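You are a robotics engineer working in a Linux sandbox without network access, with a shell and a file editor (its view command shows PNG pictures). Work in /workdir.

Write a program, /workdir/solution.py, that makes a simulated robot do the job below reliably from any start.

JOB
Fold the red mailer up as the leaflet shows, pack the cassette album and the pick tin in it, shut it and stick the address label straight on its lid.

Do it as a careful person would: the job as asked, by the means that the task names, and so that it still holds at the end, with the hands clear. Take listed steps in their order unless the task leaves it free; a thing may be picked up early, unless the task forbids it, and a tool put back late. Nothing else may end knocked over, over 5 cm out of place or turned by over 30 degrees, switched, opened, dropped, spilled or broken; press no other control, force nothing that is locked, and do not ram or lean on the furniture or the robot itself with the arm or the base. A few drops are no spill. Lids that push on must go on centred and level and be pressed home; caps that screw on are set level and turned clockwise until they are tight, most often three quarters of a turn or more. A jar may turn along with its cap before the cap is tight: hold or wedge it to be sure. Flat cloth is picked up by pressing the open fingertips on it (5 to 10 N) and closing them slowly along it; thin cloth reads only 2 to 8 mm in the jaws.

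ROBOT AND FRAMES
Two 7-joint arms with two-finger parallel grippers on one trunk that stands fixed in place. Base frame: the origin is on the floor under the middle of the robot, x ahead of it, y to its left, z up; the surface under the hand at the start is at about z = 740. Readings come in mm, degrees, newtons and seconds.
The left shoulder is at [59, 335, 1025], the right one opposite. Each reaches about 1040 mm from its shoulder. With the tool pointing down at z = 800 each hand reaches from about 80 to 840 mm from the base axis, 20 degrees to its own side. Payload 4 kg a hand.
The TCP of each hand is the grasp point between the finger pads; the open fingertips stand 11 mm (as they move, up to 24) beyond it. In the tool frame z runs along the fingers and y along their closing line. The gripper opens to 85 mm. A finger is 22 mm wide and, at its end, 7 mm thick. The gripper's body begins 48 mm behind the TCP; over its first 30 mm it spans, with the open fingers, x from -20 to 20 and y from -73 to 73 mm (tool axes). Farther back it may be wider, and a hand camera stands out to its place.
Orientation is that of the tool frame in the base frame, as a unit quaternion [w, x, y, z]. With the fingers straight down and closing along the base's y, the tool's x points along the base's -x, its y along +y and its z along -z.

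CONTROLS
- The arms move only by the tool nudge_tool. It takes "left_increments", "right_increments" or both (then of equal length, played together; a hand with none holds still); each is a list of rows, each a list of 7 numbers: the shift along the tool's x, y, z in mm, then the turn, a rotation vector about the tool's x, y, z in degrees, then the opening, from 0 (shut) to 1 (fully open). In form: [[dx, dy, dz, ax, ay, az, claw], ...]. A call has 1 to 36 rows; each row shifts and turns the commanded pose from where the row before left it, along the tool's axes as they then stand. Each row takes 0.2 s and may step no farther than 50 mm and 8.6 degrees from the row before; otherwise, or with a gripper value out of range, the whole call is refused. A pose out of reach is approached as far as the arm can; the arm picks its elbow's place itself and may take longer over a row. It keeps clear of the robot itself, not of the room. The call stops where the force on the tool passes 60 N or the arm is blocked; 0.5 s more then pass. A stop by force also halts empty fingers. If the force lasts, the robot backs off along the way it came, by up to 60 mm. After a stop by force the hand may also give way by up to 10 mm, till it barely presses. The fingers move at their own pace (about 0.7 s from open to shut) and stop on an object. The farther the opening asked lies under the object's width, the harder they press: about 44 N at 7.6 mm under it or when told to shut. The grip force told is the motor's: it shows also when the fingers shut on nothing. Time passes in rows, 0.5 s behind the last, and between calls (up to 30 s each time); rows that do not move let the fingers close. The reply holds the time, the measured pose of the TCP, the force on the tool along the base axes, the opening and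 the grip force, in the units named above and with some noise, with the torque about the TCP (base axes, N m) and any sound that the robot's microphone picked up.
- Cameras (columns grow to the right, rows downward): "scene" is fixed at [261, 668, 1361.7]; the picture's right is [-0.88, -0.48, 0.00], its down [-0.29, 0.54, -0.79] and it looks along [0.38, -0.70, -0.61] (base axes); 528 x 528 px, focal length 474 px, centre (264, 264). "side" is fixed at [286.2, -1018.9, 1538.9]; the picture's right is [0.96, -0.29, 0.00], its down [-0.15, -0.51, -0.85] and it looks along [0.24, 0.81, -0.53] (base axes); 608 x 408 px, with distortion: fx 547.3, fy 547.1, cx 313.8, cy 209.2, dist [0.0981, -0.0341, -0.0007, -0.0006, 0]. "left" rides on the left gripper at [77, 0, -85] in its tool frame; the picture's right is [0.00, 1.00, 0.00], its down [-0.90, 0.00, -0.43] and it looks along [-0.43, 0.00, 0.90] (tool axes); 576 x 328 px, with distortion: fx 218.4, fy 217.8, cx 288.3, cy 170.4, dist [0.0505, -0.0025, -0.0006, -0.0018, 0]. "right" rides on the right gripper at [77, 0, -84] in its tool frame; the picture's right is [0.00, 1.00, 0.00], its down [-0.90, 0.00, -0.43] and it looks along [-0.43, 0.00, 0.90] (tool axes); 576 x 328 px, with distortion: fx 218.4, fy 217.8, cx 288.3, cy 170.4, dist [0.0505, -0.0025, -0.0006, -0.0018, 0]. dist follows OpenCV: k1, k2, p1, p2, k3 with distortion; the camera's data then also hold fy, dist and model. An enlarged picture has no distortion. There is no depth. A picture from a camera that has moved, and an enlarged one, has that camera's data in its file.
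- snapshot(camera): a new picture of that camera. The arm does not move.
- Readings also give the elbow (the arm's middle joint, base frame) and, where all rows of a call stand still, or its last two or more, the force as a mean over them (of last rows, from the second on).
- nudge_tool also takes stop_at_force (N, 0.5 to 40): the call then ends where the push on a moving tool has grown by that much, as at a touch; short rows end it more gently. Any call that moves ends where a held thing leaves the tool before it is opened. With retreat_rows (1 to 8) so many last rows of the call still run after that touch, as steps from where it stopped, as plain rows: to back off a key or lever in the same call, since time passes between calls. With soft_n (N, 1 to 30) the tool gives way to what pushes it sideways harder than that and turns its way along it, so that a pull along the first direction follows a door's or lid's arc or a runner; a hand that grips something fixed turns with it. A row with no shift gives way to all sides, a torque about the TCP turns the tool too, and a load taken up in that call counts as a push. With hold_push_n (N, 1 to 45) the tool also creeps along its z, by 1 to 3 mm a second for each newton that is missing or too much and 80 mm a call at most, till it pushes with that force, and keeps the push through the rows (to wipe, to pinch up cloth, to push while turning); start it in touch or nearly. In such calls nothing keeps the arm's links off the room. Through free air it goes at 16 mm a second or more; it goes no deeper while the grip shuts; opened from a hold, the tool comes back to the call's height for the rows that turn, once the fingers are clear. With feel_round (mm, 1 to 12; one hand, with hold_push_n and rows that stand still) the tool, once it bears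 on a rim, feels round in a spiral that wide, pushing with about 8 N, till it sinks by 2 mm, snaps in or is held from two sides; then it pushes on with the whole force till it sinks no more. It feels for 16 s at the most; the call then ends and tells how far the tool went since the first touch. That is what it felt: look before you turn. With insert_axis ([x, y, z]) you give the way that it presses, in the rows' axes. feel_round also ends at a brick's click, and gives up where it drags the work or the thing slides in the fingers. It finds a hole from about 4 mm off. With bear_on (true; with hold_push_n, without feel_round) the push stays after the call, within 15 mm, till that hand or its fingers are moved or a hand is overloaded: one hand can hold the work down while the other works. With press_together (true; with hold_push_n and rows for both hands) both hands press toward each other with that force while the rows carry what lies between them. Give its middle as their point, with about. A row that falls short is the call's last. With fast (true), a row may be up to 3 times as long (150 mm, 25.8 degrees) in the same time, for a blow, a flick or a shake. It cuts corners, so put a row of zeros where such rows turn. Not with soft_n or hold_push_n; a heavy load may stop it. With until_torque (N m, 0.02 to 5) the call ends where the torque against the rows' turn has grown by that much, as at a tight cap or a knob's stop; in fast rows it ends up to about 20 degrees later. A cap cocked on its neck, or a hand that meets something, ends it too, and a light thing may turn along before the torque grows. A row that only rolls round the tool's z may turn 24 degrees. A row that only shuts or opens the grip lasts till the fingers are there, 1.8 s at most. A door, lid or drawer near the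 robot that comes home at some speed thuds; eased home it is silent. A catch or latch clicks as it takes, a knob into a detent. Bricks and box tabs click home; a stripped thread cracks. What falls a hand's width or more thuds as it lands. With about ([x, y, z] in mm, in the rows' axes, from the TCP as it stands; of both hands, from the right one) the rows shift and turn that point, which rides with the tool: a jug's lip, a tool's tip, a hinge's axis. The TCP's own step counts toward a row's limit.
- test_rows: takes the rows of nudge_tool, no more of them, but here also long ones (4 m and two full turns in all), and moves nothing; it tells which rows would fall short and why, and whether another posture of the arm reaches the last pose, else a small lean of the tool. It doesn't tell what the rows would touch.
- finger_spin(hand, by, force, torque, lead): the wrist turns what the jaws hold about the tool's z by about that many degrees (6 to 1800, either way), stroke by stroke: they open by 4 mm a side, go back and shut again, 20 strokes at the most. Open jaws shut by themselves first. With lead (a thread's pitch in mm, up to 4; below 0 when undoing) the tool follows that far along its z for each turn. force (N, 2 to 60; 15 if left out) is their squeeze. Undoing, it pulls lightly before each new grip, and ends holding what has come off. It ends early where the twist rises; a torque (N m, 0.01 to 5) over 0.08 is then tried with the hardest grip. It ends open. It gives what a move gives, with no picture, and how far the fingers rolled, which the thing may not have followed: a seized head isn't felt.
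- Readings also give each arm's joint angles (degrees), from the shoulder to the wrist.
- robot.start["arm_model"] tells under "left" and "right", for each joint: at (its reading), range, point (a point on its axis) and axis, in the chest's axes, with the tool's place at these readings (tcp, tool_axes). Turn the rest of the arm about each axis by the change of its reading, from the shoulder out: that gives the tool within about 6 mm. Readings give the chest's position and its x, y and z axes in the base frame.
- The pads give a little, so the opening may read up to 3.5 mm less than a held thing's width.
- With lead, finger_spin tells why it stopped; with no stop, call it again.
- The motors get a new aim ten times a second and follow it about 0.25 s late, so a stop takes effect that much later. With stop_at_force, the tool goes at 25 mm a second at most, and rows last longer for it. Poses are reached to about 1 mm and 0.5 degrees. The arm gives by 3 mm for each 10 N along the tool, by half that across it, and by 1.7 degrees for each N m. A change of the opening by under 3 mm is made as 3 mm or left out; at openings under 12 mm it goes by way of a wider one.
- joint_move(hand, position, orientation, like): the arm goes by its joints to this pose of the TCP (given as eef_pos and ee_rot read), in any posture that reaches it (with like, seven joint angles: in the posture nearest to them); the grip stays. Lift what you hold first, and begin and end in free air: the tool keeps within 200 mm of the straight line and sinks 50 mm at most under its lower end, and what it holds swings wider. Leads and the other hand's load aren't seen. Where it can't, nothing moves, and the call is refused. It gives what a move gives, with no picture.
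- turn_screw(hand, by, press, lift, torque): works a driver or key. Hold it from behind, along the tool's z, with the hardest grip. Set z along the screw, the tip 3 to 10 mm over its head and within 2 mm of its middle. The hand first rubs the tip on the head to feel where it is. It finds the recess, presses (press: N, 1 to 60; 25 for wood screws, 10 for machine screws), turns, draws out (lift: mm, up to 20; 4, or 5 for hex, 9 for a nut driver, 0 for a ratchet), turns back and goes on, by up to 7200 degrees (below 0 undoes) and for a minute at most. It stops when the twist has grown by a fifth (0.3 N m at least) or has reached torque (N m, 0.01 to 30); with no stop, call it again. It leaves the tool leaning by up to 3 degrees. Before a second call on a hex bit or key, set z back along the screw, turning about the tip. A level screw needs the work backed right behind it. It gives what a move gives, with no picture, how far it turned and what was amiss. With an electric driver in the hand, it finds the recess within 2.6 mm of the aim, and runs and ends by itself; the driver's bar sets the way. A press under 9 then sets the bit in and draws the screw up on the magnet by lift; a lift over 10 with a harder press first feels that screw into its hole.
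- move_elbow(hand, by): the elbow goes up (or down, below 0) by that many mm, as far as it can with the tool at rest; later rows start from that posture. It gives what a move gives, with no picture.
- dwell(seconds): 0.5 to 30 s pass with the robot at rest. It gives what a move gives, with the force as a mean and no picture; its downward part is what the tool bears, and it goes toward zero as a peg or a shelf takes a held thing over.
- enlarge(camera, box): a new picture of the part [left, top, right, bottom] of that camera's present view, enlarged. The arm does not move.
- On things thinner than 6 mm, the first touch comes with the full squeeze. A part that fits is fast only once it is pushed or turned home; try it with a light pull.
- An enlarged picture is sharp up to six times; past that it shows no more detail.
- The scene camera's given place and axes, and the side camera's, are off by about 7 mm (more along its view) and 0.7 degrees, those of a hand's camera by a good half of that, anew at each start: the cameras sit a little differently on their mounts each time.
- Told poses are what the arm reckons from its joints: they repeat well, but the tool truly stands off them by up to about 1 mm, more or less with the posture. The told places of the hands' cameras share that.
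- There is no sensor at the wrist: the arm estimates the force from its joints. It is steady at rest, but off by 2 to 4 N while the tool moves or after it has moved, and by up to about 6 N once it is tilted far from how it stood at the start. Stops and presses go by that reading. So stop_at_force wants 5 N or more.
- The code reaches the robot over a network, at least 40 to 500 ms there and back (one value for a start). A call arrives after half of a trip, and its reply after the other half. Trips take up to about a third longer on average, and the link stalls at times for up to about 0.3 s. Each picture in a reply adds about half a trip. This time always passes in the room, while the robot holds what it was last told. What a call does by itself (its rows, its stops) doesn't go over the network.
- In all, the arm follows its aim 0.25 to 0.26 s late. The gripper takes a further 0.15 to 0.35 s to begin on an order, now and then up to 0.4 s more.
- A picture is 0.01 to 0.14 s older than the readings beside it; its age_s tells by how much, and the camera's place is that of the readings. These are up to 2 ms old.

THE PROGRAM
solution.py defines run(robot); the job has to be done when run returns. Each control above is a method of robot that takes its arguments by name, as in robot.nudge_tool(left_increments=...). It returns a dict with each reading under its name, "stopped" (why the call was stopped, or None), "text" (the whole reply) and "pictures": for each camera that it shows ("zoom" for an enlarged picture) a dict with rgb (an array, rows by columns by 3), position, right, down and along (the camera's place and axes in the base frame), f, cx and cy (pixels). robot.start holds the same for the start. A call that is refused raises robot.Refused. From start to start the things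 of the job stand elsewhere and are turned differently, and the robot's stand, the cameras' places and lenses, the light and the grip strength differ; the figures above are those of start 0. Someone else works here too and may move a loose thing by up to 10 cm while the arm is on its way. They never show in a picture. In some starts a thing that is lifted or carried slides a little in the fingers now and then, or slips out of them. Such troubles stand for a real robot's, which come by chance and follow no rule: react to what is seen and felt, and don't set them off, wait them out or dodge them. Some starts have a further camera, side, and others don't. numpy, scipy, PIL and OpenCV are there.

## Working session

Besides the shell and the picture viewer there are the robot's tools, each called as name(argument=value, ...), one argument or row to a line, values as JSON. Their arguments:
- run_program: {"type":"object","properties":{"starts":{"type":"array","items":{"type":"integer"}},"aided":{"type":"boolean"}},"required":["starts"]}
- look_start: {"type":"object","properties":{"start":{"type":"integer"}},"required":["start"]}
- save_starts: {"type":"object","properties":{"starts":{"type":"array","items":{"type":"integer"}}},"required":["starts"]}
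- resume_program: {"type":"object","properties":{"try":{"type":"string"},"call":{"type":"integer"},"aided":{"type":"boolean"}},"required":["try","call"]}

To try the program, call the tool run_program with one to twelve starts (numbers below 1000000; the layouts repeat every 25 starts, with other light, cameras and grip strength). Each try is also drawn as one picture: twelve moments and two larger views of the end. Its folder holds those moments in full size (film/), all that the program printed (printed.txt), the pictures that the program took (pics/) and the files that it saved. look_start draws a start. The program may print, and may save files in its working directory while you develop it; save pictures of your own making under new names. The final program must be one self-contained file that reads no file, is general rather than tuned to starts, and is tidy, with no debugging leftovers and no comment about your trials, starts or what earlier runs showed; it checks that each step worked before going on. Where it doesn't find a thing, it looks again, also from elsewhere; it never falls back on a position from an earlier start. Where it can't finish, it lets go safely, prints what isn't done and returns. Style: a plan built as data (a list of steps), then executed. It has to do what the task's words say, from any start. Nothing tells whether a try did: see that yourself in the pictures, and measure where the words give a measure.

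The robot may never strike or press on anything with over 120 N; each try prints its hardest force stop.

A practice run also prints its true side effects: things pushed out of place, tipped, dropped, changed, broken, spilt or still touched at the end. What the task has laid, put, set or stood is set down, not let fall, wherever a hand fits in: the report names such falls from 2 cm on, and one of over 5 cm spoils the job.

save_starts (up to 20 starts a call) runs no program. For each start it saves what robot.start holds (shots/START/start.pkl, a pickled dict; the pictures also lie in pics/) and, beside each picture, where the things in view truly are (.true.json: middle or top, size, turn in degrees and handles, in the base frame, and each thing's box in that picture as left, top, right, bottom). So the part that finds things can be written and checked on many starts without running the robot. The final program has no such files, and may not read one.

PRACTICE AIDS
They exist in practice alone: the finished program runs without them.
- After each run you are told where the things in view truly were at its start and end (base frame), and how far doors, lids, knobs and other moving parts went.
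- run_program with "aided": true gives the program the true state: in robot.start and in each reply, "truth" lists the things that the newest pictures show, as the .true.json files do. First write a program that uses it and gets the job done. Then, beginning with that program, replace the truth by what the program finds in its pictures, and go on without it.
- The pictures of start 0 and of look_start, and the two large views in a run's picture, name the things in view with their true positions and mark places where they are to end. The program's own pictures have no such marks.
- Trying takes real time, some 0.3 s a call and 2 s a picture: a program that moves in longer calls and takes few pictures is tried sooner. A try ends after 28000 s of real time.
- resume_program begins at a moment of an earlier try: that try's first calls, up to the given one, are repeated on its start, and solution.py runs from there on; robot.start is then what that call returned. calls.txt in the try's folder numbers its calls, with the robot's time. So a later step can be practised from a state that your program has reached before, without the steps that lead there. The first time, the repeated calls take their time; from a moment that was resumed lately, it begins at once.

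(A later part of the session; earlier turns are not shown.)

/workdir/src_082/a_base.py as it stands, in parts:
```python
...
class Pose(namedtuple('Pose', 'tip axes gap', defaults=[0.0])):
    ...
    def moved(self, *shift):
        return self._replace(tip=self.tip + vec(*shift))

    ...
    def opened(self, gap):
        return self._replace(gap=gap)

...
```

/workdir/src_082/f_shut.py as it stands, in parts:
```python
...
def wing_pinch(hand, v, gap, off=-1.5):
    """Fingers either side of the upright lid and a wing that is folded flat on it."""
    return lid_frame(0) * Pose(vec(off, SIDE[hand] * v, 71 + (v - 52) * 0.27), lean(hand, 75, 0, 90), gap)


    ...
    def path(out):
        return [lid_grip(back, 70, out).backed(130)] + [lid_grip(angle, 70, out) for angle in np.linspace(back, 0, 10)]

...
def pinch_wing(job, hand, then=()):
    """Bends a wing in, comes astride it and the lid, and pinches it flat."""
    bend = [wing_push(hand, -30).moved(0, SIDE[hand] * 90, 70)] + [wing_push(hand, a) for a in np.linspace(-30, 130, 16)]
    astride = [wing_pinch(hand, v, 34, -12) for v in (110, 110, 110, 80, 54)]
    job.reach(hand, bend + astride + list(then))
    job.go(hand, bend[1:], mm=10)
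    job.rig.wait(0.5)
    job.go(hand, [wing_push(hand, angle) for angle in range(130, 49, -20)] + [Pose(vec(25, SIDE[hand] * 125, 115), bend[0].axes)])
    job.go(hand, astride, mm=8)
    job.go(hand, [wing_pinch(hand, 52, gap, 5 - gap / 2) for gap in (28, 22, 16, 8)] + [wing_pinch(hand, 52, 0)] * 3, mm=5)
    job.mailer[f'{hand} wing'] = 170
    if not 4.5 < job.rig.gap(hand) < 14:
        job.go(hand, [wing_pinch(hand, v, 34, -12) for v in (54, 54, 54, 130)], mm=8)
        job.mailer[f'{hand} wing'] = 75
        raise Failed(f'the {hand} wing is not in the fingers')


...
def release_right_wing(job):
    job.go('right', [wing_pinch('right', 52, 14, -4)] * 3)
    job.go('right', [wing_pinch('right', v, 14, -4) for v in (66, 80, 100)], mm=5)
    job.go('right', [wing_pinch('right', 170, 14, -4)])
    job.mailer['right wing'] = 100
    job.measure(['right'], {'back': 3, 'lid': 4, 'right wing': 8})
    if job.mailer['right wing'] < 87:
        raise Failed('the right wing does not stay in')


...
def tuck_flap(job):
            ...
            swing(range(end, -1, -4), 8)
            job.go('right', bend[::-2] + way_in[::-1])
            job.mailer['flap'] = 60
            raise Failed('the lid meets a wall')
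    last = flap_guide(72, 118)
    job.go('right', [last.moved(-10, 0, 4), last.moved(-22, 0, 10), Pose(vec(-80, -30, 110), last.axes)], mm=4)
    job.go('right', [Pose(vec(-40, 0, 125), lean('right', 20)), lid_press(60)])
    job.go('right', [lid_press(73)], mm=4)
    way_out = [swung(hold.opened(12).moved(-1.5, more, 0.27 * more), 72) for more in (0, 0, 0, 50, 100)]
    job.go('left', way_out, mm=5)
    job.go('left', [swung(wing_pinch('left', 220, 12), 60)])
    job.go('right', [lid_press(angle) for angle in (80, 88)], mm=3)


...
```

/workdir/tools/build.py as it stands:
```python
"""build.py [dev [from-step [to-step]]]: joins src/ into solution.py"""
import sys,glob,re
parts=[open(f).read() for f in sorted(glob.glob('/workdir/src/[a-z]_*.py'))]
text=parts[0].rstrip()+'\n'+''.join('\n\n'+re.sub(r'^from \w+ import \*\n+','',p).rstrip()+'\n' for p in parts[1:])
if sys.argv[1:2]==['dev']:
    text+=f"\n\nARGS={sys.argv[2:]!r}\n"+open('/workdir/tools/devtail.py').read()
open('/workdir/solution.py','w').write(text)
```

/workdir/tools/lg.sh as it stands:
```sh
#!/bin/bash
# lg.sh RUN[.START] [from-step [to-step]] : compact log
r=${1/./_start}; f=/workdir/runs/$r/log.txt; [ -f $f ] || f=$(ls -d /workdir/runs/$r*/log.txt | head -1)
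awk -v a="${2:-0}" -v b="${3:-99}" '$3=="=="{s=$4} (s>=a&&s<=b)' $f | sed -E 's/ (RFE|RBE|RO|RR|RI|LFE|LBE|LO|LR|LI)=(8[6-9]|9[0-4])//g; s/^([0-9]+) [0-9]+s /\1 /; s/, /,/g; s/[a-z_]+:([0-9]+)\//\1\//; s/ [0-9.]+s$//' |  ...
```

View /workdir/runs/082_start5/film.png

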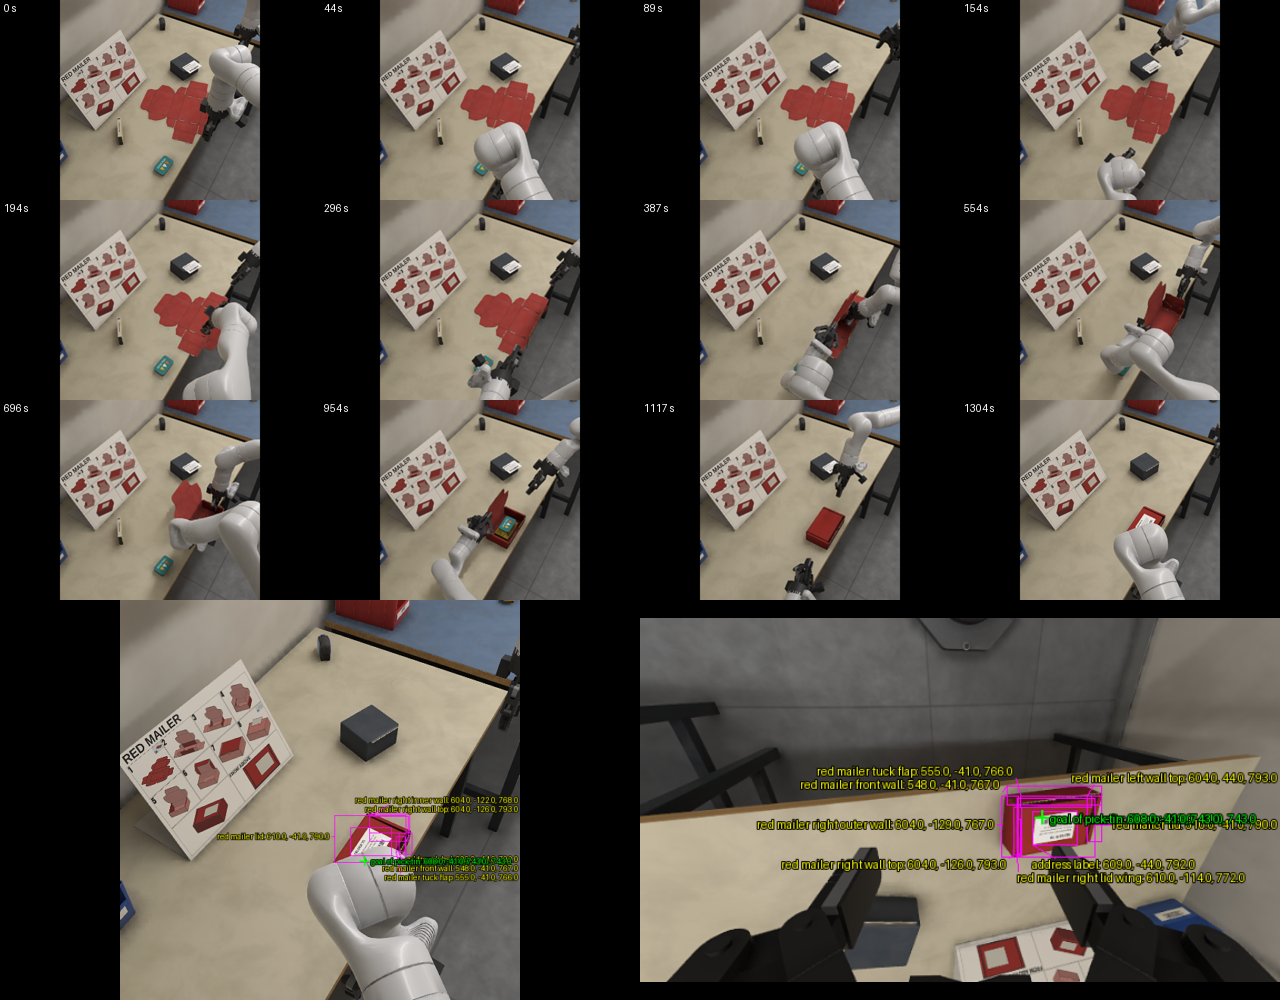

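```bash
cd /workdir && W=200 tools/lg.sh 082.20 17 22 | grep -v "swing left\|swing right"
```

```text
302 == 17 hold the lid upright
306   FIT35 hold_lid:1580 MAILER x=560.1(+1.1) y=-10.5(-0.5) yaw=-0.1(-0.1) BW=85.4(+1.4) L=-35.0(-0.9) m=0.94 n=538
310   FIT36 hold_lid:1587 MAILER x=559.4(+0.4) y=-13.4(-3.4) yaw=-0.2(-0.2) m=0.88 n=186
311 hold_lid:1588 l[117,31,124] F[-1,1,2] e1 g70.0 T(559,-10,0) BW=84 L=-34 LW=6  
312 hold_lid:1589 l[118,33,125] F[0,1,2] e1 g14.4 T(559,-10,0) BW=84 L=-34 LW=6  
313 1590/grip:852 l[118,33,125] F[0,1,2] e1 g2.9 T(559,-10,0) BW=84 L=-34 LW=6  
314 hold_lid:1591 l[58,32,146] F[1,-1,1] e0 g2.9 T(559,-11,0) BW=84 L=6 LW=6  
318   FIT37 hold_lid:1593 MAILER x=559.5(+1.5) y=-10.1(+0.9) yaw=-0.5(-0.5) BW=85.1(+1.1) L=4.6(-1.2) m=0.93 n=432
319 == 18 fold the lid's right wing in
323 1615/pinch_wing:1601 r[30,-64,105] F[-3,-3,-2] e1 g0.0 T(558,-9,0) BW=84 L=5 LW=6 RW=122  
325 1615/pinch_wing:1603 r[25,-125,115] F[-1,1,0] e1 g0.0 T(558,-11,0) L=6 LW=6 RW=66  
326 1615/pinch_wing:1604 r[46,-54,123] F[-2,0,1] e1 g34.0 T(559,-10,0) BW=84 L=6 LW=6 RW=131  
327 1615/pinch_wing:1605 r[57,-51,123] F[-2,1,0] e0 g6.8 T(558,-11,0) BW=84 L=6 LW=6 RW=172  
328 fold_right_wing:1617 l[58,161,168] F[0,-1,2] e1 g30.0 T(558,-10,-1) BW=84 L=5 LW=6 RW=172  
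329 == 19 fold the lid's left wing in
333 1622/pinch_wing:1601 l[31,64,105] F[0,3,1] e1 g0.0 T(557,-13,0) L=4 LW=121 RW=172  
335 1622/pinch_wing:1603 l[25,125,115] F[2,-1,3] e0 g0.0 T(558,-10,-1) L=5 LW=65 RW=172  
336 1622/pinch_wing:1604 l[46,54,124] F[-2,1,2] e0 g34.0 T(558,-11,-1) L=5 LW=129 RW=172  
337 1622/pinch_wing:1605 l[58,52,124] F[1,0,-1] e1 g6.5 T(558,-11,-1) L=5 LW=172 RW=172  
338 == 20 let go of the right wing
339 release_right_wing:1631 r[55,-52,123] F[-3,0,0] e1 g13.9 T(558,-12,0) L=5 LW=172 RW=158  
340 release_right_wing:1632 r[55,-100,136] F[-2,1,-1] e0 g13.9 T(558,-13,0) BW=84 L=5 LW=172 RW=104  
341 release_right_wing:1633 r[54,-170,155] F[-3,1,1] e0 g13.9 T(558,-13,0) BW=84 L=5 LW=172 RW=104  
345   FIT38 release_right_wing:1635 MAILER x=559.3(+1.3) y=-10.9(+2.1) yaw=-0.1(-0.1) BW=86.0(+1.9) L=2.6(-2.3) RW=102.4(-1.1) m=0.87 n=437
346 == 21 tuck the flap in
348 tuck_flap:1656 r[86,1,178] F[0,0,1] e2 g0.0 T(558,-13,0) FW=87 BW=84 L=5 LW=172 RW=104  
349 tuck_flap:1657 r[23,0,152] F[0,-1,8] e6 g0.0 T(556,-12,-1) BW=84 L=6 TF=106 LW=172 RW=104  
350 1660/swing:1653 l[25,52,115] F[4,-1,3] e1 g6.5 r[-20,1,122] F[-4,1,3] e2 g0.0 T(559,-12,0) FW=87 L=34 TF=111 LW=172 RW=103  
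351 1660/swing:1653 l[10,53,103] F[5,0,2] e1 g6.5 r[-37,0,99] F[-3,1,2] e2 g0.0 T(561,-12,1) FW=87 L=50 TF=108 LW=172 RW=103  
352 1660/swing:1653 l[-2,53,87] F[4,0,4] e2 g6.5 r[-46,0,72] F[-4,0,2] e1 g0.0 T(563,-11,3) FW=87 L=65 TF=107 LW=172 RW=103  
353 1660/swing:1653 l[-8,52,74] F[4,1,4] e1 g6.5 r[-49,0,51] F[-3,0,2] e2 g0.0 T(564,-11,4) FW=87 L=77 TF=105 LW=172 RW=103  
354 tuck_flap:1667 r[-80,-30,110] F[-2,1,0] e1 g0.0 T(562,-12,3) FW=87 BW=85 L=76 TF=92 LW=172 RW=103  
355 tuck_flap:1668 r[-10,5,103] F[-2,0,0] e1 g0.0 T(562,-12,3) FW=87 L=77 TF=92 LW=172 RW=103  
356 tuck_flap:1669 r[-20,6,86] F[0,0,3] e2 g0.0 T(562,-12,3) FW=87 L=77 TF=92 LW=172 RW=103  
357 tuck_flap:1671 l[-35,152,80] F[1,0,2] e0 g12.0 T(561,-8,4) FW=87 BW=85 L=78 TF=92 LW=103 RW=103  
358 tuck_flap:1672 l[-43,220,108] F[2,0,0] e1 g12.0 T(561,-8,4) FW=87 BW=85 L=78 TF=92 LW=103 RW=103  
359 tuck_flap:1673 r[-27,5,60] F[0,0,3] e1 g0.0 T(561,-8,4) FW=87 BW=85 L=92 TF=86 LW=103 RW=103  
360 == 22 press the lid shut
361 press_lid:1682 r[-27,5,56] F[-1,0,2] e1 g0.0 T(561,-8,4) FW=87 BW=85 L=95 TF=84 LW=103 RW=103  
363 press_lid:1684 r[-25,5,73] F[-1,1,0] e1 g0.0 T(561,-8,4) FW=87 BW=85 L=95 TF=83 LW=103 RW=103  
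364 press_lid:1685 r[0,-99,150] F[0,1,1] e1 g0.0 T(561,-8,4) L=95 TF=83 RW=103  
368   FIT39 press_lid:1687 MAILER x=562.8(+1.8) y=-10.0(-2.0) yaw=3.8(-0.2) BW=86.3(+1.5) L=112.1(+17.1) m=0.87 n=407
```

```bash
cd /workdir && python3 - <<'E'
import sys; sys.path.insert(0,'tools'); from ed import *
p='src/f_shut.py'
sub(p,"for gap in (28, 22, 16, 8)] + [wing_pinch(hand, 52, 0)] * 3, mm=5)","for gap in (28, 22, 16, 12.5, 12.5, 12.5, 12.5)], mm=5)")
sub(p,"wing_pinch(hand, 52, gap, 5 - gap / 2)","wing_pinch(hand, 52, gap, min(5, 1.5 + (gap - 12.5) / 2) - gap / 2)")
sub(p,"hold.opened(12).moved(-1.5, more, 0.27 * more)","hold.opened(15.6).moved(0, more, 0.27 * more)")
sub(p,"wing_pinch('left', 220, 12)","wing_pinch('left', 220, 15.6)")
sub(p,"wing_pinch('right', 52, 14, -4)] * 3","wing_pinch('right', 52, 16, -5)] * 3")
sub(p,"v, 14, -4)","v, 16, -5)")
sub(p,"170, 14, -4)","170, 16, -5)")
E
python3 tools/build.py dev from=082.20 to=22
```

```text
(no output)
```

resume_program(
  try="082_start20",
  call=319,
  aided=true,
)

```text
start 20: the program ran to its end; ended at 1049 s after 84 calls; force stops 0; side effects: none; picture: runs/083_start20/film.png
truly, at the start (base frame, mm): red mailer middle [607.0, 14.0, 741.0], turned -77.0 degrees; cassette album middle [770.0, 229.0, 774.0], turned -109.0 degrees; red mailer inside top [611.0, 15.0, 743.0], turned -77.0 degrees; pick tin middle [631.0, 379.0, 750.0], turned -121.0 degrees; address label middle [652.0, -322.0, 816.0], turned -123.0 degrees; red mailer right front ear middle [555.0, -109.0, 741.0], turned to -0.0 degrees (shut 90.0, open 0.0); red mailer left inner wall middle [568.0, 181.0, 741.0], turned to 0.0 degrees (shut 90.0, open 0.0); red mailer right wall top middle [639.0, -125.0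, 741.0], turned to 0.0 degrees (shut 90.0, open 0.0); red mailer right inner wall middle [645.0, -153.0, 741.0], turned to 0.0 degrees (shut 90.0, open 0.0); red mailer right outer wall middle [632.0, -97.0, 741.0], turned to -0.0 degrees (shut 90.0, open 0.0); red mailer left wall top middle [575.0, 153.0, 741.0], turned to 0.0 degrees (shut 90.0, open 0.0); red mailer left front ear middle [506.0, 102.0, 741.0], turned to -0.0 degrees (shut 90.0, open 0.0); red mailer front wall middle [529.0, -4.0, 741.0], turned to 0.0 degrees (shut 90.0, open 0.0); red mailer left outer wall middle [581.0, 125.0, 741.0], turned to -0.0 degrees (shut 90.0, open 0.0); red mailer right back ear middle [707.0, -74.0, 741.0], turned to 0.0 degrees (shut 90.0, open 0.0); red mailer left back ear middle [658.0, 137.0, 741.0], turned to 0.0 degrees (shut 90.0, open 0.0)
truly, at the end (base frame, mm): red mailer middle [621.0, -88.0, 741.0], turned -79.0 degrees; cassette album middle [601.0, -78.0, 751.0], turned -79.0 degrees; red mailer inside top [625.0, -87.0, 743.0], turned -79.0 degrees; pick tin middle [601.0, -94.0, 770.0], turned -79.0 degrees; address label middle [652.0, -322.0, 816.0], turned -123.0 degrees; red mailer left lid wing middle [673.0, 20.0, 845.0], turned to 4.0 degrees (shut 90.0, open 0.0); red mailer right lid wing middle [690.0, -148.0, 849.0], turned to 103.0 degrees (shut 90.0, open 0.0); red mailer left wall top middle [605.0, -4.0, 793.0], turned to 89.6 degrees (shut 90.0, open 0.0); red mailer tuck flap middle [710.0, -70.0, 915.0], turned to 0.3 degrees (shut 90.0, open 0.0); red mailer right wall top middle [638.0, -171.0, 793.0], turned to 88.3 degrees (shut 90.0, open 0.0); red mailer right front ear middle [607.0, -177.0, 767.0], turned to 89.4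 degrees (shut 90.0, open 0.0); red mailer left front ear middle [574.0, -10.0, 767.0], turned to 89.4 degrees (shut 90.0, open 0.0); red mailer left outer wall middle [604.0, -1.0, 767.0], turned to 89.4 degrees (shut 90.0, open 0.0); red mailer left inner wall middle [605.0, -8.0, 768.0], turned to 89.6 degrees (shut 90.0, open 0.0); red mailer lid middle [692.0, -74.0, 843.0], turned to -8.4 degrees (shut 90.0, open 0.0); red mailer left back ear middle [637.0, 2.0, 768.0], turned to 89.4 degrees (shut 90.0, open 0.0)
truly, parts that move: red mailer right front ear turns from 90 (shut) to 0 (open) degrees: -0 at the start, -27.9 to 156.9 on the way, 89.4 at the end; red mailer left inner wall turns from 90 (shut) to 0 (open) degrees: 0 at the start, 0 to 109.1 on the way, 89.6 at the end; red mailer right wall top turns from 90 (shut) to 0 (open) degrees: 0 at the start, 0 to 93.8 on the way, 88.3 at the end; red mailer right inner wall turns from 90 (shut) to 0 (open) degrees: 0 at the start, 0 to 109.5 on the way, 90.9 at the end; red mailer right outer wall turns from 90 (shut) to 0 (open) degrees: -0 at the start, -0 to 90.5 on the way, 89.4 at the end; red mailer left wall top turns from 90 (shut) to 0 (open) degrees: 0 at the start, 0 to 92.2 on the way, 89.6 at the end; red mailer left front ear turns from 90 (shut) to 0 (open) degrees: -0 at the start, -27.9 to 162.7 on the way, 89.4 at the end; red mailer front wall turns from 90 (shut) to 0 (open) degrees: 0 at the start, 0 to 146.7 on the way, 87.3 at the end
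failed at 22 press the lid shut: the lid does not stay shut 1048s real 318s
```

```bash
cd /workdir && W=200 tools/lg.sh 083.20 17 22 | grep -v "swing left\|swing right"
```

```text
320 == 18 fold the lid's right wing in
324 1615/pinch_wing:1601 r[30,-64,105] F[-4,-2,-1] e1 g0.0 T(559,-8,0) BW=84 L=5 LW=6 RW=122  
326 1615/pinch_wing:1603 r[25,-125,116] F[-2,0,1] e1 g0.0 T(558,-11,0) L=6 LW=6 RW=66  
327 1615/pinch_wing:1604 r[46,-54,124] F[-2,-1,0] e1 g34.0 T(558,-10,0) BW=84 L=6 LW=6 RW=132  
328 1615/pinch_wing:1605 r[54,-52,123] F[-4,2,0] e1 g13.7 T(559,-11,0) BW=84 L=6 LW=6 RW=158  
329 fold_right_wing:1617 l[58,160,168] F[2,0,2] e0 g30.0 T(558,-11,0) BW=84 L=5 LW=6 RW=158  
330 == 19 fold the lid's left wing in
334 1622/pinch_wing:1601 l[31,70,105] F[0,10,1] e7 g0.0 T(538,-39,14) LW=21 RW=172  
337 1622/pinch_wing:1603 l[25,125,115] F[1,0,-1] e0 g0.0 T(556,-11,-2) LW=7 RW=160  
338 1622/pinch_wing:1604 l[47,55,124] F[0,1,1] e1 g34.0 T(554,-20,-11) BW=84 L=-3 LW=3 RW=172  
339 1622/pinch_wing:1605 l[54,52,123] F[-2,1,1] e0 g12.4 T(554,-20,-12) BW=84 LW=3 RW=172  
340 == 20 let go of the right wing
341 release_right_wing:1631 r[54,-52,124] F[-2,1,0] e0 g16.3 T(554,-20,-12) BW=84 L=-3 LW=4 RW=168  
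342 release_right_wing:1632 r[54,-100,136] F[-3,1,0] e0 g16.3 T(570,-65,-17 z6 t6) BW=84 L=-4 LW=4 RW=166  
343 release_right_wing:1633 r[53,-171,156] F[-2,2,0] e1 g16.3 T(588,-141,-17 z15 t15) BW=84 L=-7 LW=4 RW=163  
347   FIT0 release_right_wing:1635 MAILER x=588.0(-26.0) y=-30.7(+58.3) yaw=10.7(-0.3) BW=84.4(+0.4) L=6.8(+8.8) RW=100.0(-3.0) m=0.22 n=494
347   FIT1 release_right_wing:1635 MAILER x=599.6(-14.4) y=-90.7(-1.7) yaw=12.6(+1.6) BW=85.7(+1.7) L=4.9(+6.9) RW=99.8(-3.2) m=0.34 n=525
355   FIT2 release_right_wing:1635 MAILER x=599.9(-21.1) y=-42.6(+45.4) yaw=-13.7(-24.7) BW=80.5(-3.5) L=-1.8(+6.6) RW=100.0(-3.0) m=0.16 n=596
355   FIT3 release_right_wing:1635 MAILER x=621.7(+0.7) y=-86.6(+1.4) yaw=11.3(+0.3) BW=83.8(-0.2) L=-7.1(+1.3) RW=101.4(-1.6) m=0.84 n=499
356 == 21 tuck the flap in
360 tuck_flap:1656 r[85,-133,212] F[-2,0,1] e137 g0.0 T(621,-88,11) FW=87 BW=84 L=-8 LW=4 RW=103  
361 tuck_flap:1657 r[19,-134,180] F[0,1,2] e138 g0.0 T(621,-88,11) L=-8 LW=4 RW=103  
362 1660/swing:1653 l[-11,128,95] F[0,1,2] e1 g0.0 r[-21,-133,154] F[-2,0,0] e137 g0.0 T(621,-88,11) LW=4 RW=103  
363 1660/swing:1653 l[-20,128,74] F[3,0,-2] e1 g0.0 r[-38,-134,131] F[-1,-1,-1] e138 g0.0 T(621,-88,11) LW=4 RW=103  
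364 1660/swing:1653 l[-24,127,51] F[1,-1,1] e1 g0.0 r[-48,-134,104] F[-1,0,1] e138 g0.0 T(621,-88,11) LW=4 RW=103  
365 1660/swing:1653 l[-23,126,36] F[1,1,5] e1 g0.0 r[-50,-134,84] F[0,0,0] e138 g0.0 T(621,-88,11) LW=4  
366 tuck_flap:1667 r[-82,-165,143] F[-2,0,0] e139 g0.0 T(621,-88,11) FW=87 BW=84 LW=4  
367 tuck_flap:1668 r[-13,-129,136] F[0,0,0] e138 g0.0 T(621,-88,11) LW=4 RW=103  
368 tuck_flap:1669 r[-23,-128,117] F[-2,1,1] e137 g0.0 T(621,-88,11) LW=4 RW=103  
369 tuck_flap:1671 l[-48,227,43] F[2,1,0] e1 g16.1 T(621,-88,11) L=-8 RW=103  
370 tuck_flap:1672 l[-43,221,110] F[3,0,0] e1 g16.1 T(621,-88,11) FW=87 L=-8 RW=103  
371 tuck_flap:1673 r[-28,-128,93] F[-1,1,1] e137 g0.0 T(621,-88,11) FW=87 L=-8 RW=103  
372 == 22 press the lid shut
373 press_lid:1682 r[-29,-129,88] F[0,2,1] e137 g0.0 T(621,-88,11) FW=87 BW=84 L=-8 RW=103  
375 press_lid:1684 r[-26,-129,106] F[-1,1,0] e138 g0.0 T(621,-88,11) FW=87 L=-8 RW=103  
376 press_lid:1685 r[-2,-234,183] F[-1,1,0] e138 g0.0 T(621,-88,11) LW=4 RW=103  
380 UNSETTLED right 1687/<lambda>:1945
382   FIT4 press_lid:1687 MAILER x=622.2(+1.2) y=-87.9(+0.1) yaw=11.3(+0.3) BW=85.1(+1.1) L=88.4(+96.8) m=0.71 n=424
382 FAILED the lid does not stay shut ['press_lid:1689']
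384   FIT5 return_to_lid:1677 MAILER x=621.7(+0.7) y=-87.7(+0.3) yaw=11.0(+0.0) m=0.39 n=173
388   FIT6 return_to_lid:1677 MAILER x=622.3(+1.3) y=-88.6(-0.6) yaw=11.2(+0.2) m=0.68 n=428
390   FIT7 return_to_lid:1677 MAILER x=621.5(+0.5) y=-87.7(+0.3) yaw=10.5(-0.5) m=0.49 n=171
394   FIT8 return_to_lid:1677 MAILER x=622.1(+1.1) y=-88.3(-0.3) yaw=11.2(+0.2) m=0.68 n=415
396 press_lid:1682 r[-26,5,55] F[-1,1,0] e1 g0.0 T(621,-88,11) FW=87 BW=84 L=-8  
398 press_lid:1684 r[-24,5,74] F[-1,1,0] e1 g0.0 T(621,-88,11) FW=87 BW=84 L=-8 RW=103  
399 press_lid:1685 r[1,-100,151] F[0,1,1] e1 g0.0 T(621,-88,11) BW=84 L=-8 LW=4 RW=103  
403   FIT9 press_lid:1687 MAILER x=622.2(+1.2) y=-88.5(-0.5) yaw=11.3(+0.3) BW=86.2(+2.2) L=87.7(+96.1) m=0.71 n=416
403 FAILED the lid does not stay shut ['press_lid:1689']
403 END failed at 22 press the lid shut: the lid does not stay shut T(621,-88,11) L=-8 LW=4 RW=103 cassette[601,-78,751] y11 t90 tin[601,-94,770] y11 t0 label[652,-322,816] y-33 t0
```

```bash
cd /workdir && cp src_082/f_shut.py src/f_shut.py && grep -ah -o " e[0-9]* g" runs/082*/log.txt | tr -dc '0-9\n' | sort -n | uniq -c | tail -12; grep -a " e\(1[5-9]\|[2-9][0-9]\) g" runs/082*/log.txt | cut -c1-150 | head -20; grep -a "FIT.*MAILER" runs/082*/log.txt | sed -E 's/.*FIT[0-9]+ ([a-z_]+):([0-9]+).* m=([0-9.]+) n=([0-9]+).*/\1:\2 \3 \4/' | awk '{k=$1; if(!(k in m)||$2<m[k])m[k]=$2; if(!(k in n)||$3<n[k])n[k]=$3; c[k]++; s[k]+=$2} END{for(k in m) printf "%s min %.2f mean %.2f n %d x%d\n",k,m[k],s[k]/c[k],n[k],c[k]}' | sort -t: -k2 -n
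```

```text
     59 3
     39 4
     16 5
     53 6
     43 7
     47 8
      8 9
      1 10
     15 11
     11 12
     28 13
      5 14
drag_blank:1058 min 0.97 mean 0.98 n 580 x12
drag_blank:1063 min 0.90 mean 0.95 n 467 x24
drag_blank:1072 min 0.95 mean 0.98 n 585 x24
raise_front_wall:1100 min 0.88 mean 0.95 n 446 x12
raise_front_wall:1110 min 0.96 mean 0.98 n 675 x12
lift_lid:1172 min 0.81 mean 0.89 n 441 x12
lift_lid:1182 min 0.89 mean 0.95 n 489 x12
raise_back_wall:1190 min 0.86 mean 0.94 n 494 x12
clamp_back_wall:1207 min 0.89 mean 0.95 n 506 x12
fold_ears:1235 min 0.93 mean 0.96 n 517 x24
fold_side:1305 min 0.87 mean 0.95 n 425 x24
change_hands:1328 min 0.91 mean 0.94 n 527 x12
lean_lid_back:1344 min 0.90 mean 0.94 n 575 x12
move_inward:1403 min 0.87 mean 0.92 n 499 x12
pack:1522 min 0.86 mean 0.93 n 534 x28
pack:1523 min 0.85 mean 0.92 n 326 x28
pack:1524 min 0.86 mean 0.93 n 320 x24
hold_lid:1580 min 0.89 mean 0.93 n 521 x12
hold_lid:1587 min 0.69 mean 0.88 n 170 x12
hold_lid:1593 min 0.89 mean 0.93 n 432 x12
release_right_wing:1635 min 0.86 mean 0.90 n 434 x12
press_lid:1687 min 0.83 mean 0.92 n 373 x12
aim_label:1769 min 0.86 mean 0.94 n 402 x12
aim_label:1773 min 0.73 mean 0.79 n 352 x12
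smooth_label:1800 min 0.88 mean 0.94 n 407 x12
smooth_label:1802 min 0.47 mean 0.63 n 372 x14
smooth_label:1811 min 0.82 mean 0.91 n 375 x12
```

```bash
cd /workdir && for f in runs/082*/log.txt; do echo $f $(grep -ac "FIT.*pack:1522" $f) $(grep -ac "FIT.*smooth_label:1802" $f) $(grep -ac "left the tool" $f); done; W=210 tools/lg.sh 082.11 14 16 | grep -v "swing left\|swing right"
```

```text
runs/082_start0/log.txt 2 1 0
runs/082_start1/log.txt 2 1 0
runs/082_start11/log.txt 3 1 0
runs/082_start12/log.txt 2 1 0
runs/082_start13/log.txt 3 1 0
runs/082_start14/log.txt 2 1 0
runs/082_start16/log.txt 3 1 1
runs/082_start20/log.txt 2 1 0
runs/082_start23/log.txt 2 1 0
runs/082_start3/log.txt 2 3 0
runs/082_start5/log.txt 2 1 0
runs/082_start6/log.txt 3 1 1
232 == 14 lay the cassette flat
238   FIT21 lay_cassette:1464 CASSETTE_STANDING x=822.3 y=237.7 yaw=27.4 m=0.98 n=173 cassette[822,237,774] y27 t0
240 1467/feel:845 l[256,244,47] F[-1,1,-2] e0 g61.2 T(554,-9,0) BW=84 L=-33 LW=6 cassette[822,237,774] y27 t0  
241 1467/lay_down:1447 l[256,244,47] F[-1,2,-2] e0 g16.8 T(554,-9,0) BW=84 L=-33 LW=6 cassette[816,234,776] y27 t12  
242 1467/carry:849 l[156,392,37] F[2,3,-5] e1 g16.8 T(554,-9,0) LW=6 cassette[725,380,771] y0 t61  
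243 1467/feel:845 l[157,392,30] F[2,3,-4] e1 g16.8 T(554,-9,0) LW=6 cassette[725,380,764] y0 t62  
244 1467/grip:852 l[156,392,30] F[2,3,-4] e1 g22.0 T(554,-9,0) LW=6 cassette[724,380,763] y0 t64  
245 1467/lay_down:1456 l[122,391,18] F[1,3,-3] e0 g22.0 T(554,-9,0) LW=6 cassette[705,379,748] y0 t90  
246 1467/lay_down:1457 l[102,391,108] F[2,4,-3] e1 g22.0 T(554,-9,0) LW=6 cassette[705,379,748] y0 t90  
252   FIT22 lay_cassette:1464 CASSETTE_LYING x=706.1 y=379.8 yaw=0.2 m=0.99 n=176 cassette[705,379,748] y0 t90
253 == 15 pack the cassette
257   FIT23 pack:1522 MAILER x=555.6(+1.6) y=-10.9(-1.9) yaw=0.0(+0.0) BW=84.3(+0.1) L=-33.2(+0.1) m=0.94 n=543
259   FIT24 pack:1523 MAILER x=555.6(+1.6) y=-9.5(-0.5) yaw=-0.3(-0.3) m=0.95 n=337
263   FIT25 pack:1524 CASSETTE_LYING x=705.9 y=379.8 yaw=0.0 m=0.99 n=176 cassette[705,379,748] y0 t90
265   FIT26 pack:1524 CASSETTE_LYING x=705.9 y=379.8 yaw=0.0 m=0.00 n=88 cassette[734,434,748] y-1 t90
266 1524/grip:852 l[150,390,64] F[-2,2,0] e1 g85.2 T(554,-9,0) LW=6 cassette[734,434,748] y-1 t90  
267 1524/back_out:1435 l[151,391,74] F[0,1,-2] e1 g85.2 T(554,-9,0) LW=6 cassette[734,434,748] y-1 t90  
268 1524/back_out:1436 l[140,391,135] F[-2,2,0] e1 g85.2 T(554,-9,0) LW=6 cassette[734,434,748] y-1 t90  
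272   FIT27 pack:1525 CASSETTE_PACKED x=555.6 y=-10.9 yaw=0.0 z=3.0 m=0.00 n=176 cassette[734,434,748] y-1 t90
276   FIT28 pack:1522 MAILER x=555.6(+1.6) y=-10.8(-1.8) yaw=0.1(+0.1) BW=84.8(+0.6) L=-33.6(-0.3) m=0.96 n=536
278   FIT29 pack:1523 MAILER x=555.7(+1.7) y=-9.4(-0.4) yaw=-0.3(-0.3) m=0.95 n=326
282   FIT30 pack:1524 CASSETTE_LYING x=734.0 y=434.3 yaw=-0.5 m=0.99 n=174 cassette[734,434,748] y-1 t90
284   FIT31 pack:1524 CASSETTE_LYING x=733.6 y=434.0 yaw=-0.7 m=1.00 n=88 cassette[734,434,748] y-1 t90
285 1524/feel:845 l[179,444,8] F[-1,1,-1] e1 g85.2 T(554,-9,0) L=-33 LW=6 cassette[734,434,748] y-1 t90  
286 1524/put_in:1512 l[179,444,3] F[-2,1,0] e1 g68.8 T(554,-9,0) L=-33 LW=6 cassette[734,434,749] y-1 t90  
287 1524/carry:849 l[-15,165,33] F[-2,3,-1] e1 g68.8 T(554,-9,0) FW=87 BW=84 L=-33 LW=6 cassette[540,155,778] y0 t90  
289   FIT32 pack:1524 MAILER x=555.8(+1.8) y=-9.3(-0.3) yaw=-0.4(-0.4) m=0.98 n=337
290 1524/carry:849 l[0,-1,49] F[-1,1,-1] e1 g68.8 T(554,-9,0) FW=87 BW=84 L=-33 cassette[556,-11,794] y0 t90  
291 1524/feel:845 l[0,-1,11] F[-2,2,4] e4 g68.8 T(555,-10,0 z3 t2) FW=87 BW=84 cassette[556,-10,756] y0 t91  
292 1524/grip:852 l[0,-1,12] F[-1,1,0] e4 g74.0 T(558,-10,0) FW=87 BW=84 cassette[557,-11,751] y0 t90  
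293 1524/back_out:1435 l[0,0,76] F[-1,1,0] e1 g74.0 T(558,-10,0) FW=87 BW=84 L=-34 cassette[557,-11,751] y0 t90  
294 1524/back_out:1436 l[-10,0,136] F[-1,1,0] e1 g74.0 T(558,-10,0) FW=87 BW=84 L=-34 cassette[557,-11,751] y0 t90  
298   FIT33 pack:1525 CASSETTE_PACKED x=557.1 y=-10.9 yaw=-0.3 z=2.0 m=1.00 n=176 cassette[557,-11,751] y0 t90
299 == 16 pack the tin
303   FIT34 pack:1522 MAILER x=560.0(+2.0) y=-11.2(-1.2) yaw=0.1(+0.1) BW=84.3(+0.5) L=-34.5(-0.4) m=0.95 n=547
305   FIT35 pack:1523 MAILER x=560.1(+2.1) y=-9.4(+0.6) yaw=-0.3(-0.3) m=0.96 n=334
309   FIT36 pack:1524 TIN x=731.2 y=229.0 yaw=21.2 m=0.98 n=124 tin[733,228,750] y21 t0
311   FIT37 pack:1524 TIN x=732.7 y=227.7 yaw=21.1 m=1.00 n=62 tin[733,228,750] y21 t0
312 1524/feel:845 l[171,239,13] F[-1,1,0] e1 g85.2 T(558,-10,0) BW=84 L=-34 LW=6 cassette[557,-11,751] y0 t90 tin[733,228,750] y21 t0  
313 1524/put_in:1512 l[172,239,4] F[-2,1,0] e1 g52.8 T(558,-10,0) BW=84 L=-34 LW=6 cassette[557,-11,751] y0 t90 tin[731,228,750] y21 t0  
314 1524/carry:849 l[-16,155,33] F[-1,1,0] e1 g52.8 T(558,-10,0) FW=87 BW=84 L=-34 LW=6 cassette[557,-11,751] y0 t90 tin[544,144,779] y0 t0  
316   FIT38 pack:1524 MAILER x=560.1(+2.1) y=-9.3(+0.7) yaw=-0.4(-0.4) m=0.96 n=332
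317 1524/carry:849 l[-1,-10,49] F[-2,1,0] e2 g52.8 T(558,-10,0) FW=87 BW=84 L=-34 cassette[557,-11,751] y0 t90 tin[559,-21,795] y0 t1  
318 1524/feel:845 l[-1,-10,24] F[-2,1,0] e1 g52.8 T(558,-10,0) FW=87 BW=84 cassette[557,-11,751] y0 t90 tin[559,-21,771] y0 t0  
319 1524/grip:852 l[-1,-10,26] F[-2,1,0] e1 g57.5 T(558,-10,0) FW=87 BW=84 cassette[557,-11,751] y0 t90 tin[559,-21,770] y0 t0  
320 1524/back_out:1435 l[-1,-10,76] F[0,1,-1] e1 g57.5 T(558,-10,0) FW=87 BW=84 L=-34 cassette[557,-11,751] y0 t90 tin[559,-21,770] y0 t0  
321 1524/back_out:1436 l[-10,-10,137] F[-2,1,-1] e2 g57.5 T(558,-10,0) FW=87 BW=84 L=-34 cassette[557,-11,751] y0 t90 tin[559,-21,770] y0 t0  
325   FIT39 pack:1525 TIN x=559.1 y=-20.9 yaw=-0.3 z=14.7 m=0.93 n=124 tin[559,-21,770] y0 t0
```

```bash
cd /workdir && W=210 tools/lg.sh 082.11 10 10 | grep -v "swing left\|swing right"; for s in 6 16 13; do echo; W=210 tools/lg.sh 082.$s 14 16 | grep -a -B2 -A8 "left the tool\|m=0\.[0-4]" | grep -v "swing left\|swing right" | head -24; done; grep -a "feel:845 l\[-\?[0-9],-\?[0-9],.*T(" runs/082*/log.txt | cut -c6-150
```

```text
181 == 10 lean the lid back
185 lean_lid_back:1340 l[123,35,82] F[-2,1,2] e1 g0.0 T(495,6,1) FW=87 BW=84 L=-60 LW=6  
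187 lean_lid_back:1342 l[12,95,184] F[1,2,0] e1 g0.0 T(494,6,1) FW=87 BW=84 L=-34 LW=6  
191   FIT17 lean_lid_back:1344 MAILER x=494.4(+0.4) y=6.5(+0.5) yaw=1.4(+0.4) BW=83.8(-0.1) L=-32.6(+1.1) m=0.94 n=595

258 1524/feel:845 l[82,251,9] F[0,2,0] e0 g85.3 T(604,-70,0) FW=87 BW=84 L=-34 LW=6 cassette[687,179,748] y0 t90  
259 1524/put_in:1512 l[82,251,4] F[0,3,0] e0 g68.7 T(604,-70,0) FW=87 BW=84 L=-34 LW=6 cassette[688,179,749] y-1 t90  
260 1524/carry:849 l[33,207,29] F[-1,-1,0] e0 g58.3 T(604,-70,0) FW=87 BW=84 L=-34 LW=6 cassette[674,165,748] y-1 t90 stopped in row 6 (left hand): the held thing left the tool; the commanded pose is now the me
261 1524/grip:852 l[33,207,34] F[1,0,0] e0 g74.8 T(604,-70,0) FW=87 BW=84 L=-34 LW=6 cassette[674,165,748] y-1 t90  
262 1524/back_out:1435 l[33,207,75] F[-1,-1,-2] e0 g74.8 T(604,-70,0) FW=87 BW=84 L=-34 LW=6 cassette[674,165,748] y-1 t90  
263 1524/back_out:1436 l[23,207,136] F[-1,2,1] e1 g74.8 T(604,-70,0) FW=87 BW=84 L=-34 LW=6 cassette[674,165,748] y-1 t90  
267   FIT27 pack:1525 CASSETTE_PACKED x=606.1 y=-71.1 yaw=0.0 z=3.0 m=0.00 n=176 cassette[674,165,748] y-1 t90
271   FIT28 pack:1522 MAILER x=606.3(+2.3) y=-71.0(-1.0) yaw=0.1(+0.1) BW=84.8(+0.7) L=-34.1(-0.1) m=0.95 n=540
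273   FIT29 pack:1523 MAILER x=606.2(+2.2) y=-69.7(+0.3) yaw=-0.5(-0.5) m=0.96 n=336
277   FIT30 pack:1524 CASSETTE_LYING x=675.2 y=165.7 yaw=-0.7 m=1.00 n=176 cassette[674,165,748] y-1 t90
279   FIT31 pack:1524 CASSETTE_LYING x=674.2 y=165.6 yaw=-0.8 m=1.00 n=88 cassette[674,165,748] y-1 t90
280 1524/feel:845 l[69,236,10] F[-1,2,2] e1 g85.3 T(604,-70,0) FW=87 BW=84 L=-34 LW=6 cassette[674,165,748] y-1 t90  
281 1524/put_in:1512 l[69,236,5] F[-1,2,2] e1 g68.7 T(604,-70,0) FW=87 BW=84 L=-34 LW=6 cassette[675,165,749] y-1 t90  
282 1524/carry:849 l[-15,166,33] F[0,1,0] e1 g68.7 T(604,-70,0) FW=87 BW=84 L=-34 LW=6 cassette[591,94,777] y0 t90  
284   FIT32 pack:1524 MAILER x=606.3(+2.3) y=-69.7(+0.3) yaw=-0.6(-0.6) m=0.95 n=332

278 1524/feel:845 l[115,267,9] F[2,-2,-1] e0 g84.7 T(605,-12,0) BW=84 L=-33 LW=9 cassette[719,253,748] y0 t90  
279 1524/put_in:1512 l[115,266,5] F[2,-2,-1] e1 g69.3 T(605,-12,0) BW=84 L=-33 LW=9 cassette[719,253,749] y0 t90  
280 1524/carry:849 l[82,240,31] F[2,-2,0] e0 g61.2 T(605,-12,0) FW=87 BW=84 L=-33 LW=9 cassette[719,252,748] y1 t90 stopped in row 4 (left hand): the held thing left the tool; the commanded pose is now the meas
281 1524/grip:852 l[82,240,34] F[2,-2,0] e0 g74.4 T(605,-12,0) FW=87 BW=84 L=-33 LW=9 cassette[719,252,748] y1 t90  
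282 1524/back_out:1435 l[82,240,75] F[1,-2,-2] e0 g74.4 T(605,-12,0) FW=87 BW=84 L=-33 LW=9 cassette[719,252,748] y1 t90  
283 1524/back_out:1436 l[72,241,135] F[0,-1,-1] e1 g74.4 T(605,-12,0) FW=87 BW=84 L=-33 LW=9 cassette[719,252,748] y1 t90  
287   FIT27 pack:1525 CASSETTE_PACKED x=605.4 y=-12.7 yaw=0.3 z=3.0 m=0.00 n=176 cassette[719,252,748] y1 t90
291   FIT28 pack:1522 MAILER x=605.1(+0.1) y=-12.7(-0.7) yaw=0.2(+0.2) BW=83.1(-0.9) L=-31.5(+1.3) m=0.86 n=534
293   FIT29 pack:1523 MAILER x=604.6(-0.4) y=-10.9(+1.1) yaw=-0.2(-0.2) m=0.95 n=341
297   FIT30 pack:1524 CASSETTE_LYING x=718.3 y=253.8 yaw=0.5 m=0.99 n=176 cassette[719,252,748] y1 t90
299   FIT31 pack:1524 CASSETTE_LYING x=718.0 y=251.2 yaw=0.6 m=1.00 n=88 cassette[719,252,748] y1 t90
300 1524/feel:845 l[115,266,8] F[0,0,1] e1 g83.2 T(605,-12,0) BW=84 L=-33 LW=9 cassette[719,252,748] y1 t90  
301 1524/put_in:1512 l[115,266,4] F[0,0,1] e1 g68.9 T(605,-12,0) BW=84 L=-33 LW=9 cassette[719,252,749] y1 t90  
302 1524/carry:849 l[-15,164,32] F[1,-2,-2] e1 g68.9 T(605,-12,0) FW=87 BW=84 L=-33 LW=9 cassette[590,150,776] y0 t90  
304   FIT32 pack:1524 MAILER x=604.6(-0.4) y=-10.7(+1.3) yaw=-0.3(-0.3) m=0.95 n=333

287   FIT30 pack:1523 MAILER x=559.4(+0.4) y=-8.9(+0.1) yaw=-0.4(-0.4) m=0.93 n=339
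291   FIT31 pack:1524 TIN x=647.0 y=363.7 yaw=-12.6 m=0.98 n=124 tin[649,362,750] y-13 t0
293   FIT32 pack:1524 TIN x=647.0 y=363.7 yaw=-12.6 m=0.00 n=62 tin[742,337,750] y-15 t0
294 1524/grip:852 l[88,373,68] F[-1,2,-1] e1 g84.7 T(559,-9,0) LW=6 cassette[557,-11,751] y0 t90 tin[742,337,750] y-15 t0  
295 1524/back_out:1435 l[88,373,75] F[0,2,-2] e1 g84.7 T(559,-9,0) LW=6 cassette[557,-11,751] y0 t90 tin[742,337,750] y-15 t0  
296 1524/back_out:1436 l[78,374,135] F[0,2,-2] e0 g84.7 T(559,-9,0) LW=6 cassette[557,-11,751] y0 t90 tin[742,337,750] y-15 t0  
300   FIT33 pack:1525 TIN x=559.2 y=-20.4 yaw=0.0 z=20.0 m=0.00 n=124 tin[742,337,750] y-15 t0
304   FIT34 pack:1522 MAILER x=558.9(-0.1) y=-10.4(-1.4) yaw=0.0(+0.0) BW=85.0(+1.0) L=-35.2(-1.0) m=0.94 n=542
306   FIT35 pack:1523 MAILER x=559.3(+0.3) y=-8.8(+0.2) yaw=-0.4(-0.4) m=0.94 n=333
310   FIT36 pack:1524 TIN x=647.0 y=363.7 yaw=-12.6 m=0.00 n=124 tin[742,337,750] y-15 t0
316   FIT37 pack:1524 TIN x=740.7 y=338.7 yaw=-14.6 m=1.00 n=124 tin[742,337,750] y-15 t0
318   FIT38 pack:1524 TIN x=740.6 y=335.3 yaw=-14.6 m=1.00 n=62 tin[742,337,750] y-15 t0
319 1524/feel:845 l[182,349,14] F[-2,2,-2] e0 g84.7 T(559,-9,0) LW=6 cassette[557,-11,751] y0 t90 tin[742,337,750] y-15 t0  
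320 1524/put_in:1512 l[182,349,5] F[-2,2,-2] e1 g52.9 T(559,-9,0) LW=6 cassette[557,-11,751] y0 t90 tin[740,337,750] y-15 t0  
321 1524/carry:849 l[-15,156,33] F[0,2,-2] e1 g52.9 T(559,-9,0) FW=87 BW=84 L=-34 LW=6 cassette[557,-11,751] y0 t90 tin[544,144,779] y0 t0  
323   FIT39 pack:1524 MAILER x=559.4(+0.4) y=-8.7(+0.3) yaw=-0.5(-0.5) m=0.93 n=328
324 1524/carry:849 l[-1,-11,48] F[0,2,-2] e1 g52.9 T(559,-9,0) FW=87 BW=84 L=-34 cassette[557,-11,751] y0 t90 tin[558,-22,794] y0 t0  
325 1524/feel:845 l[0,-10,25] F[0,3,-1] e1 g52.9 T(559,-9,0) FW=87 BW=84 cassette[557,-11,751] y0 t90 tin[559,-22,770] y0 t0  
082_start0/log.txt:267 673s pack:1524/feel:845 l[0,-1,11] F[-2,1,7] e4 g68.6 T(553,-10,0 z2 t2) FW=87 BW=84 LFE=89 LO=89 LR=89 LI=90 RFE=89 RBE=8
082_start1/log.txt:293 761s pack:1524/feel:845 l[1,0,11] F[-4,-1,6] e4 g69.1 T(555,-12,0 z3 t2) FW=87 BW=84 LFE=89 LO=89 LR=90 LI=89 RFE=89 RBE=8
082_start11/log.txt:291 730s pack:1524/feel:845 l[0,-1,11] F[-2,2,4] e4 g68.8 T(555,-10,0 z3 t2) FW=87 BW=84 LFE=89 LO=89 LR=88 LI=91 RFE=89 RBE=
082_start12/log.txt:277 708s pack:1524/feel:845 l[1,0,11] F[-2,2,6] e4 g68.9 T(555,-11,0 z2 t2) FW=87 BW=84 LFE=89 LO=89 LR=89 LI=90 RFE=89 RBE=8
082_start13/log.txt:273 741s pack:1524/feel:845 l[1,0,10] F[-2,1,4] e4 g68.8 T(556,-10,0 z2 t2) FW=87 BW=84 LFE=89 LO=89 LR=89 LI=90 RFE=89 RBE=8
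082_start14/log.txt:274 682s pack:1524/feel:845 l[0,0,14] F[1,0,1] e0 g68.6 T(554,-10,0) FW=87 BW=84 LFE=89 LBE=89 LO=89 LR=89 LI=90 RBE=89 RO=89
082_start14/log.txt:303 724s pack:1524/feel:845 l[1,-9,24] F[0,0,4] e2 g52.8 T(555,-10,0) FW=87 BW=84 LBE=89 LO=89 LR=89 LI=90 RFE=89 RBE=89 RO=8
082_start16/log.txt:306 815s pack:1524/feel:845 l[1,1,10] F[-1,0,4] e4 g68.9 T(606,-12,0 z2 t2) FW=87 BW=84 LFE=89 LBE=89 LO=89 LR=88 LI=91 RFE=8
082_start20/log.txt:267 682s pack:1524/feel:845 l[1,0,11] F[-1,0,5] e4 g68.8 T(556,-10,0 z2 t2) FW=87 BW=84 LFE=89 LO=89 LR=90 LI=90 RFE=89 RBE=8
082_start23/log.txt:268 673s pack:1524/feel:845 l[1,-1,11] F[-1,2,6] e4 g68.6 T(605,-10,0 z2 t2) FW=86 BW=84 LFE=89 LO=89 LR=88 LI=91 RFE=89 RBE=
082_start3/log.txt:271 694s pack:1524/feel:845 l[0,-1,10] F[-1,0,6] e3 g68.7 T(605,-9,0 z2 t2) FW=87 BW=84 LFE=89 LO=89 LR=89 LI=90 RFE=89 RBE=89
082_start5/log.txt:298 861s pack:1524/feel:845 l[1,0,11] F[-3,2,6] e4 g68.9 T(605,-29,0 z2 t2) FW=87 BW=84 LFE=89 LO=89 LR=89 LI=90 RFE=89 RBE=89
082_start6/log.txt:286 643s pack:1524/feel:845 l[0,-1,11] F[-2,2,4] e4 g68.7 T(605,-71,0 z2 t2) FW=87 BW=84 LFE=89 LO=89 LR=89 LI=91 RFE=89 RBE=8
```

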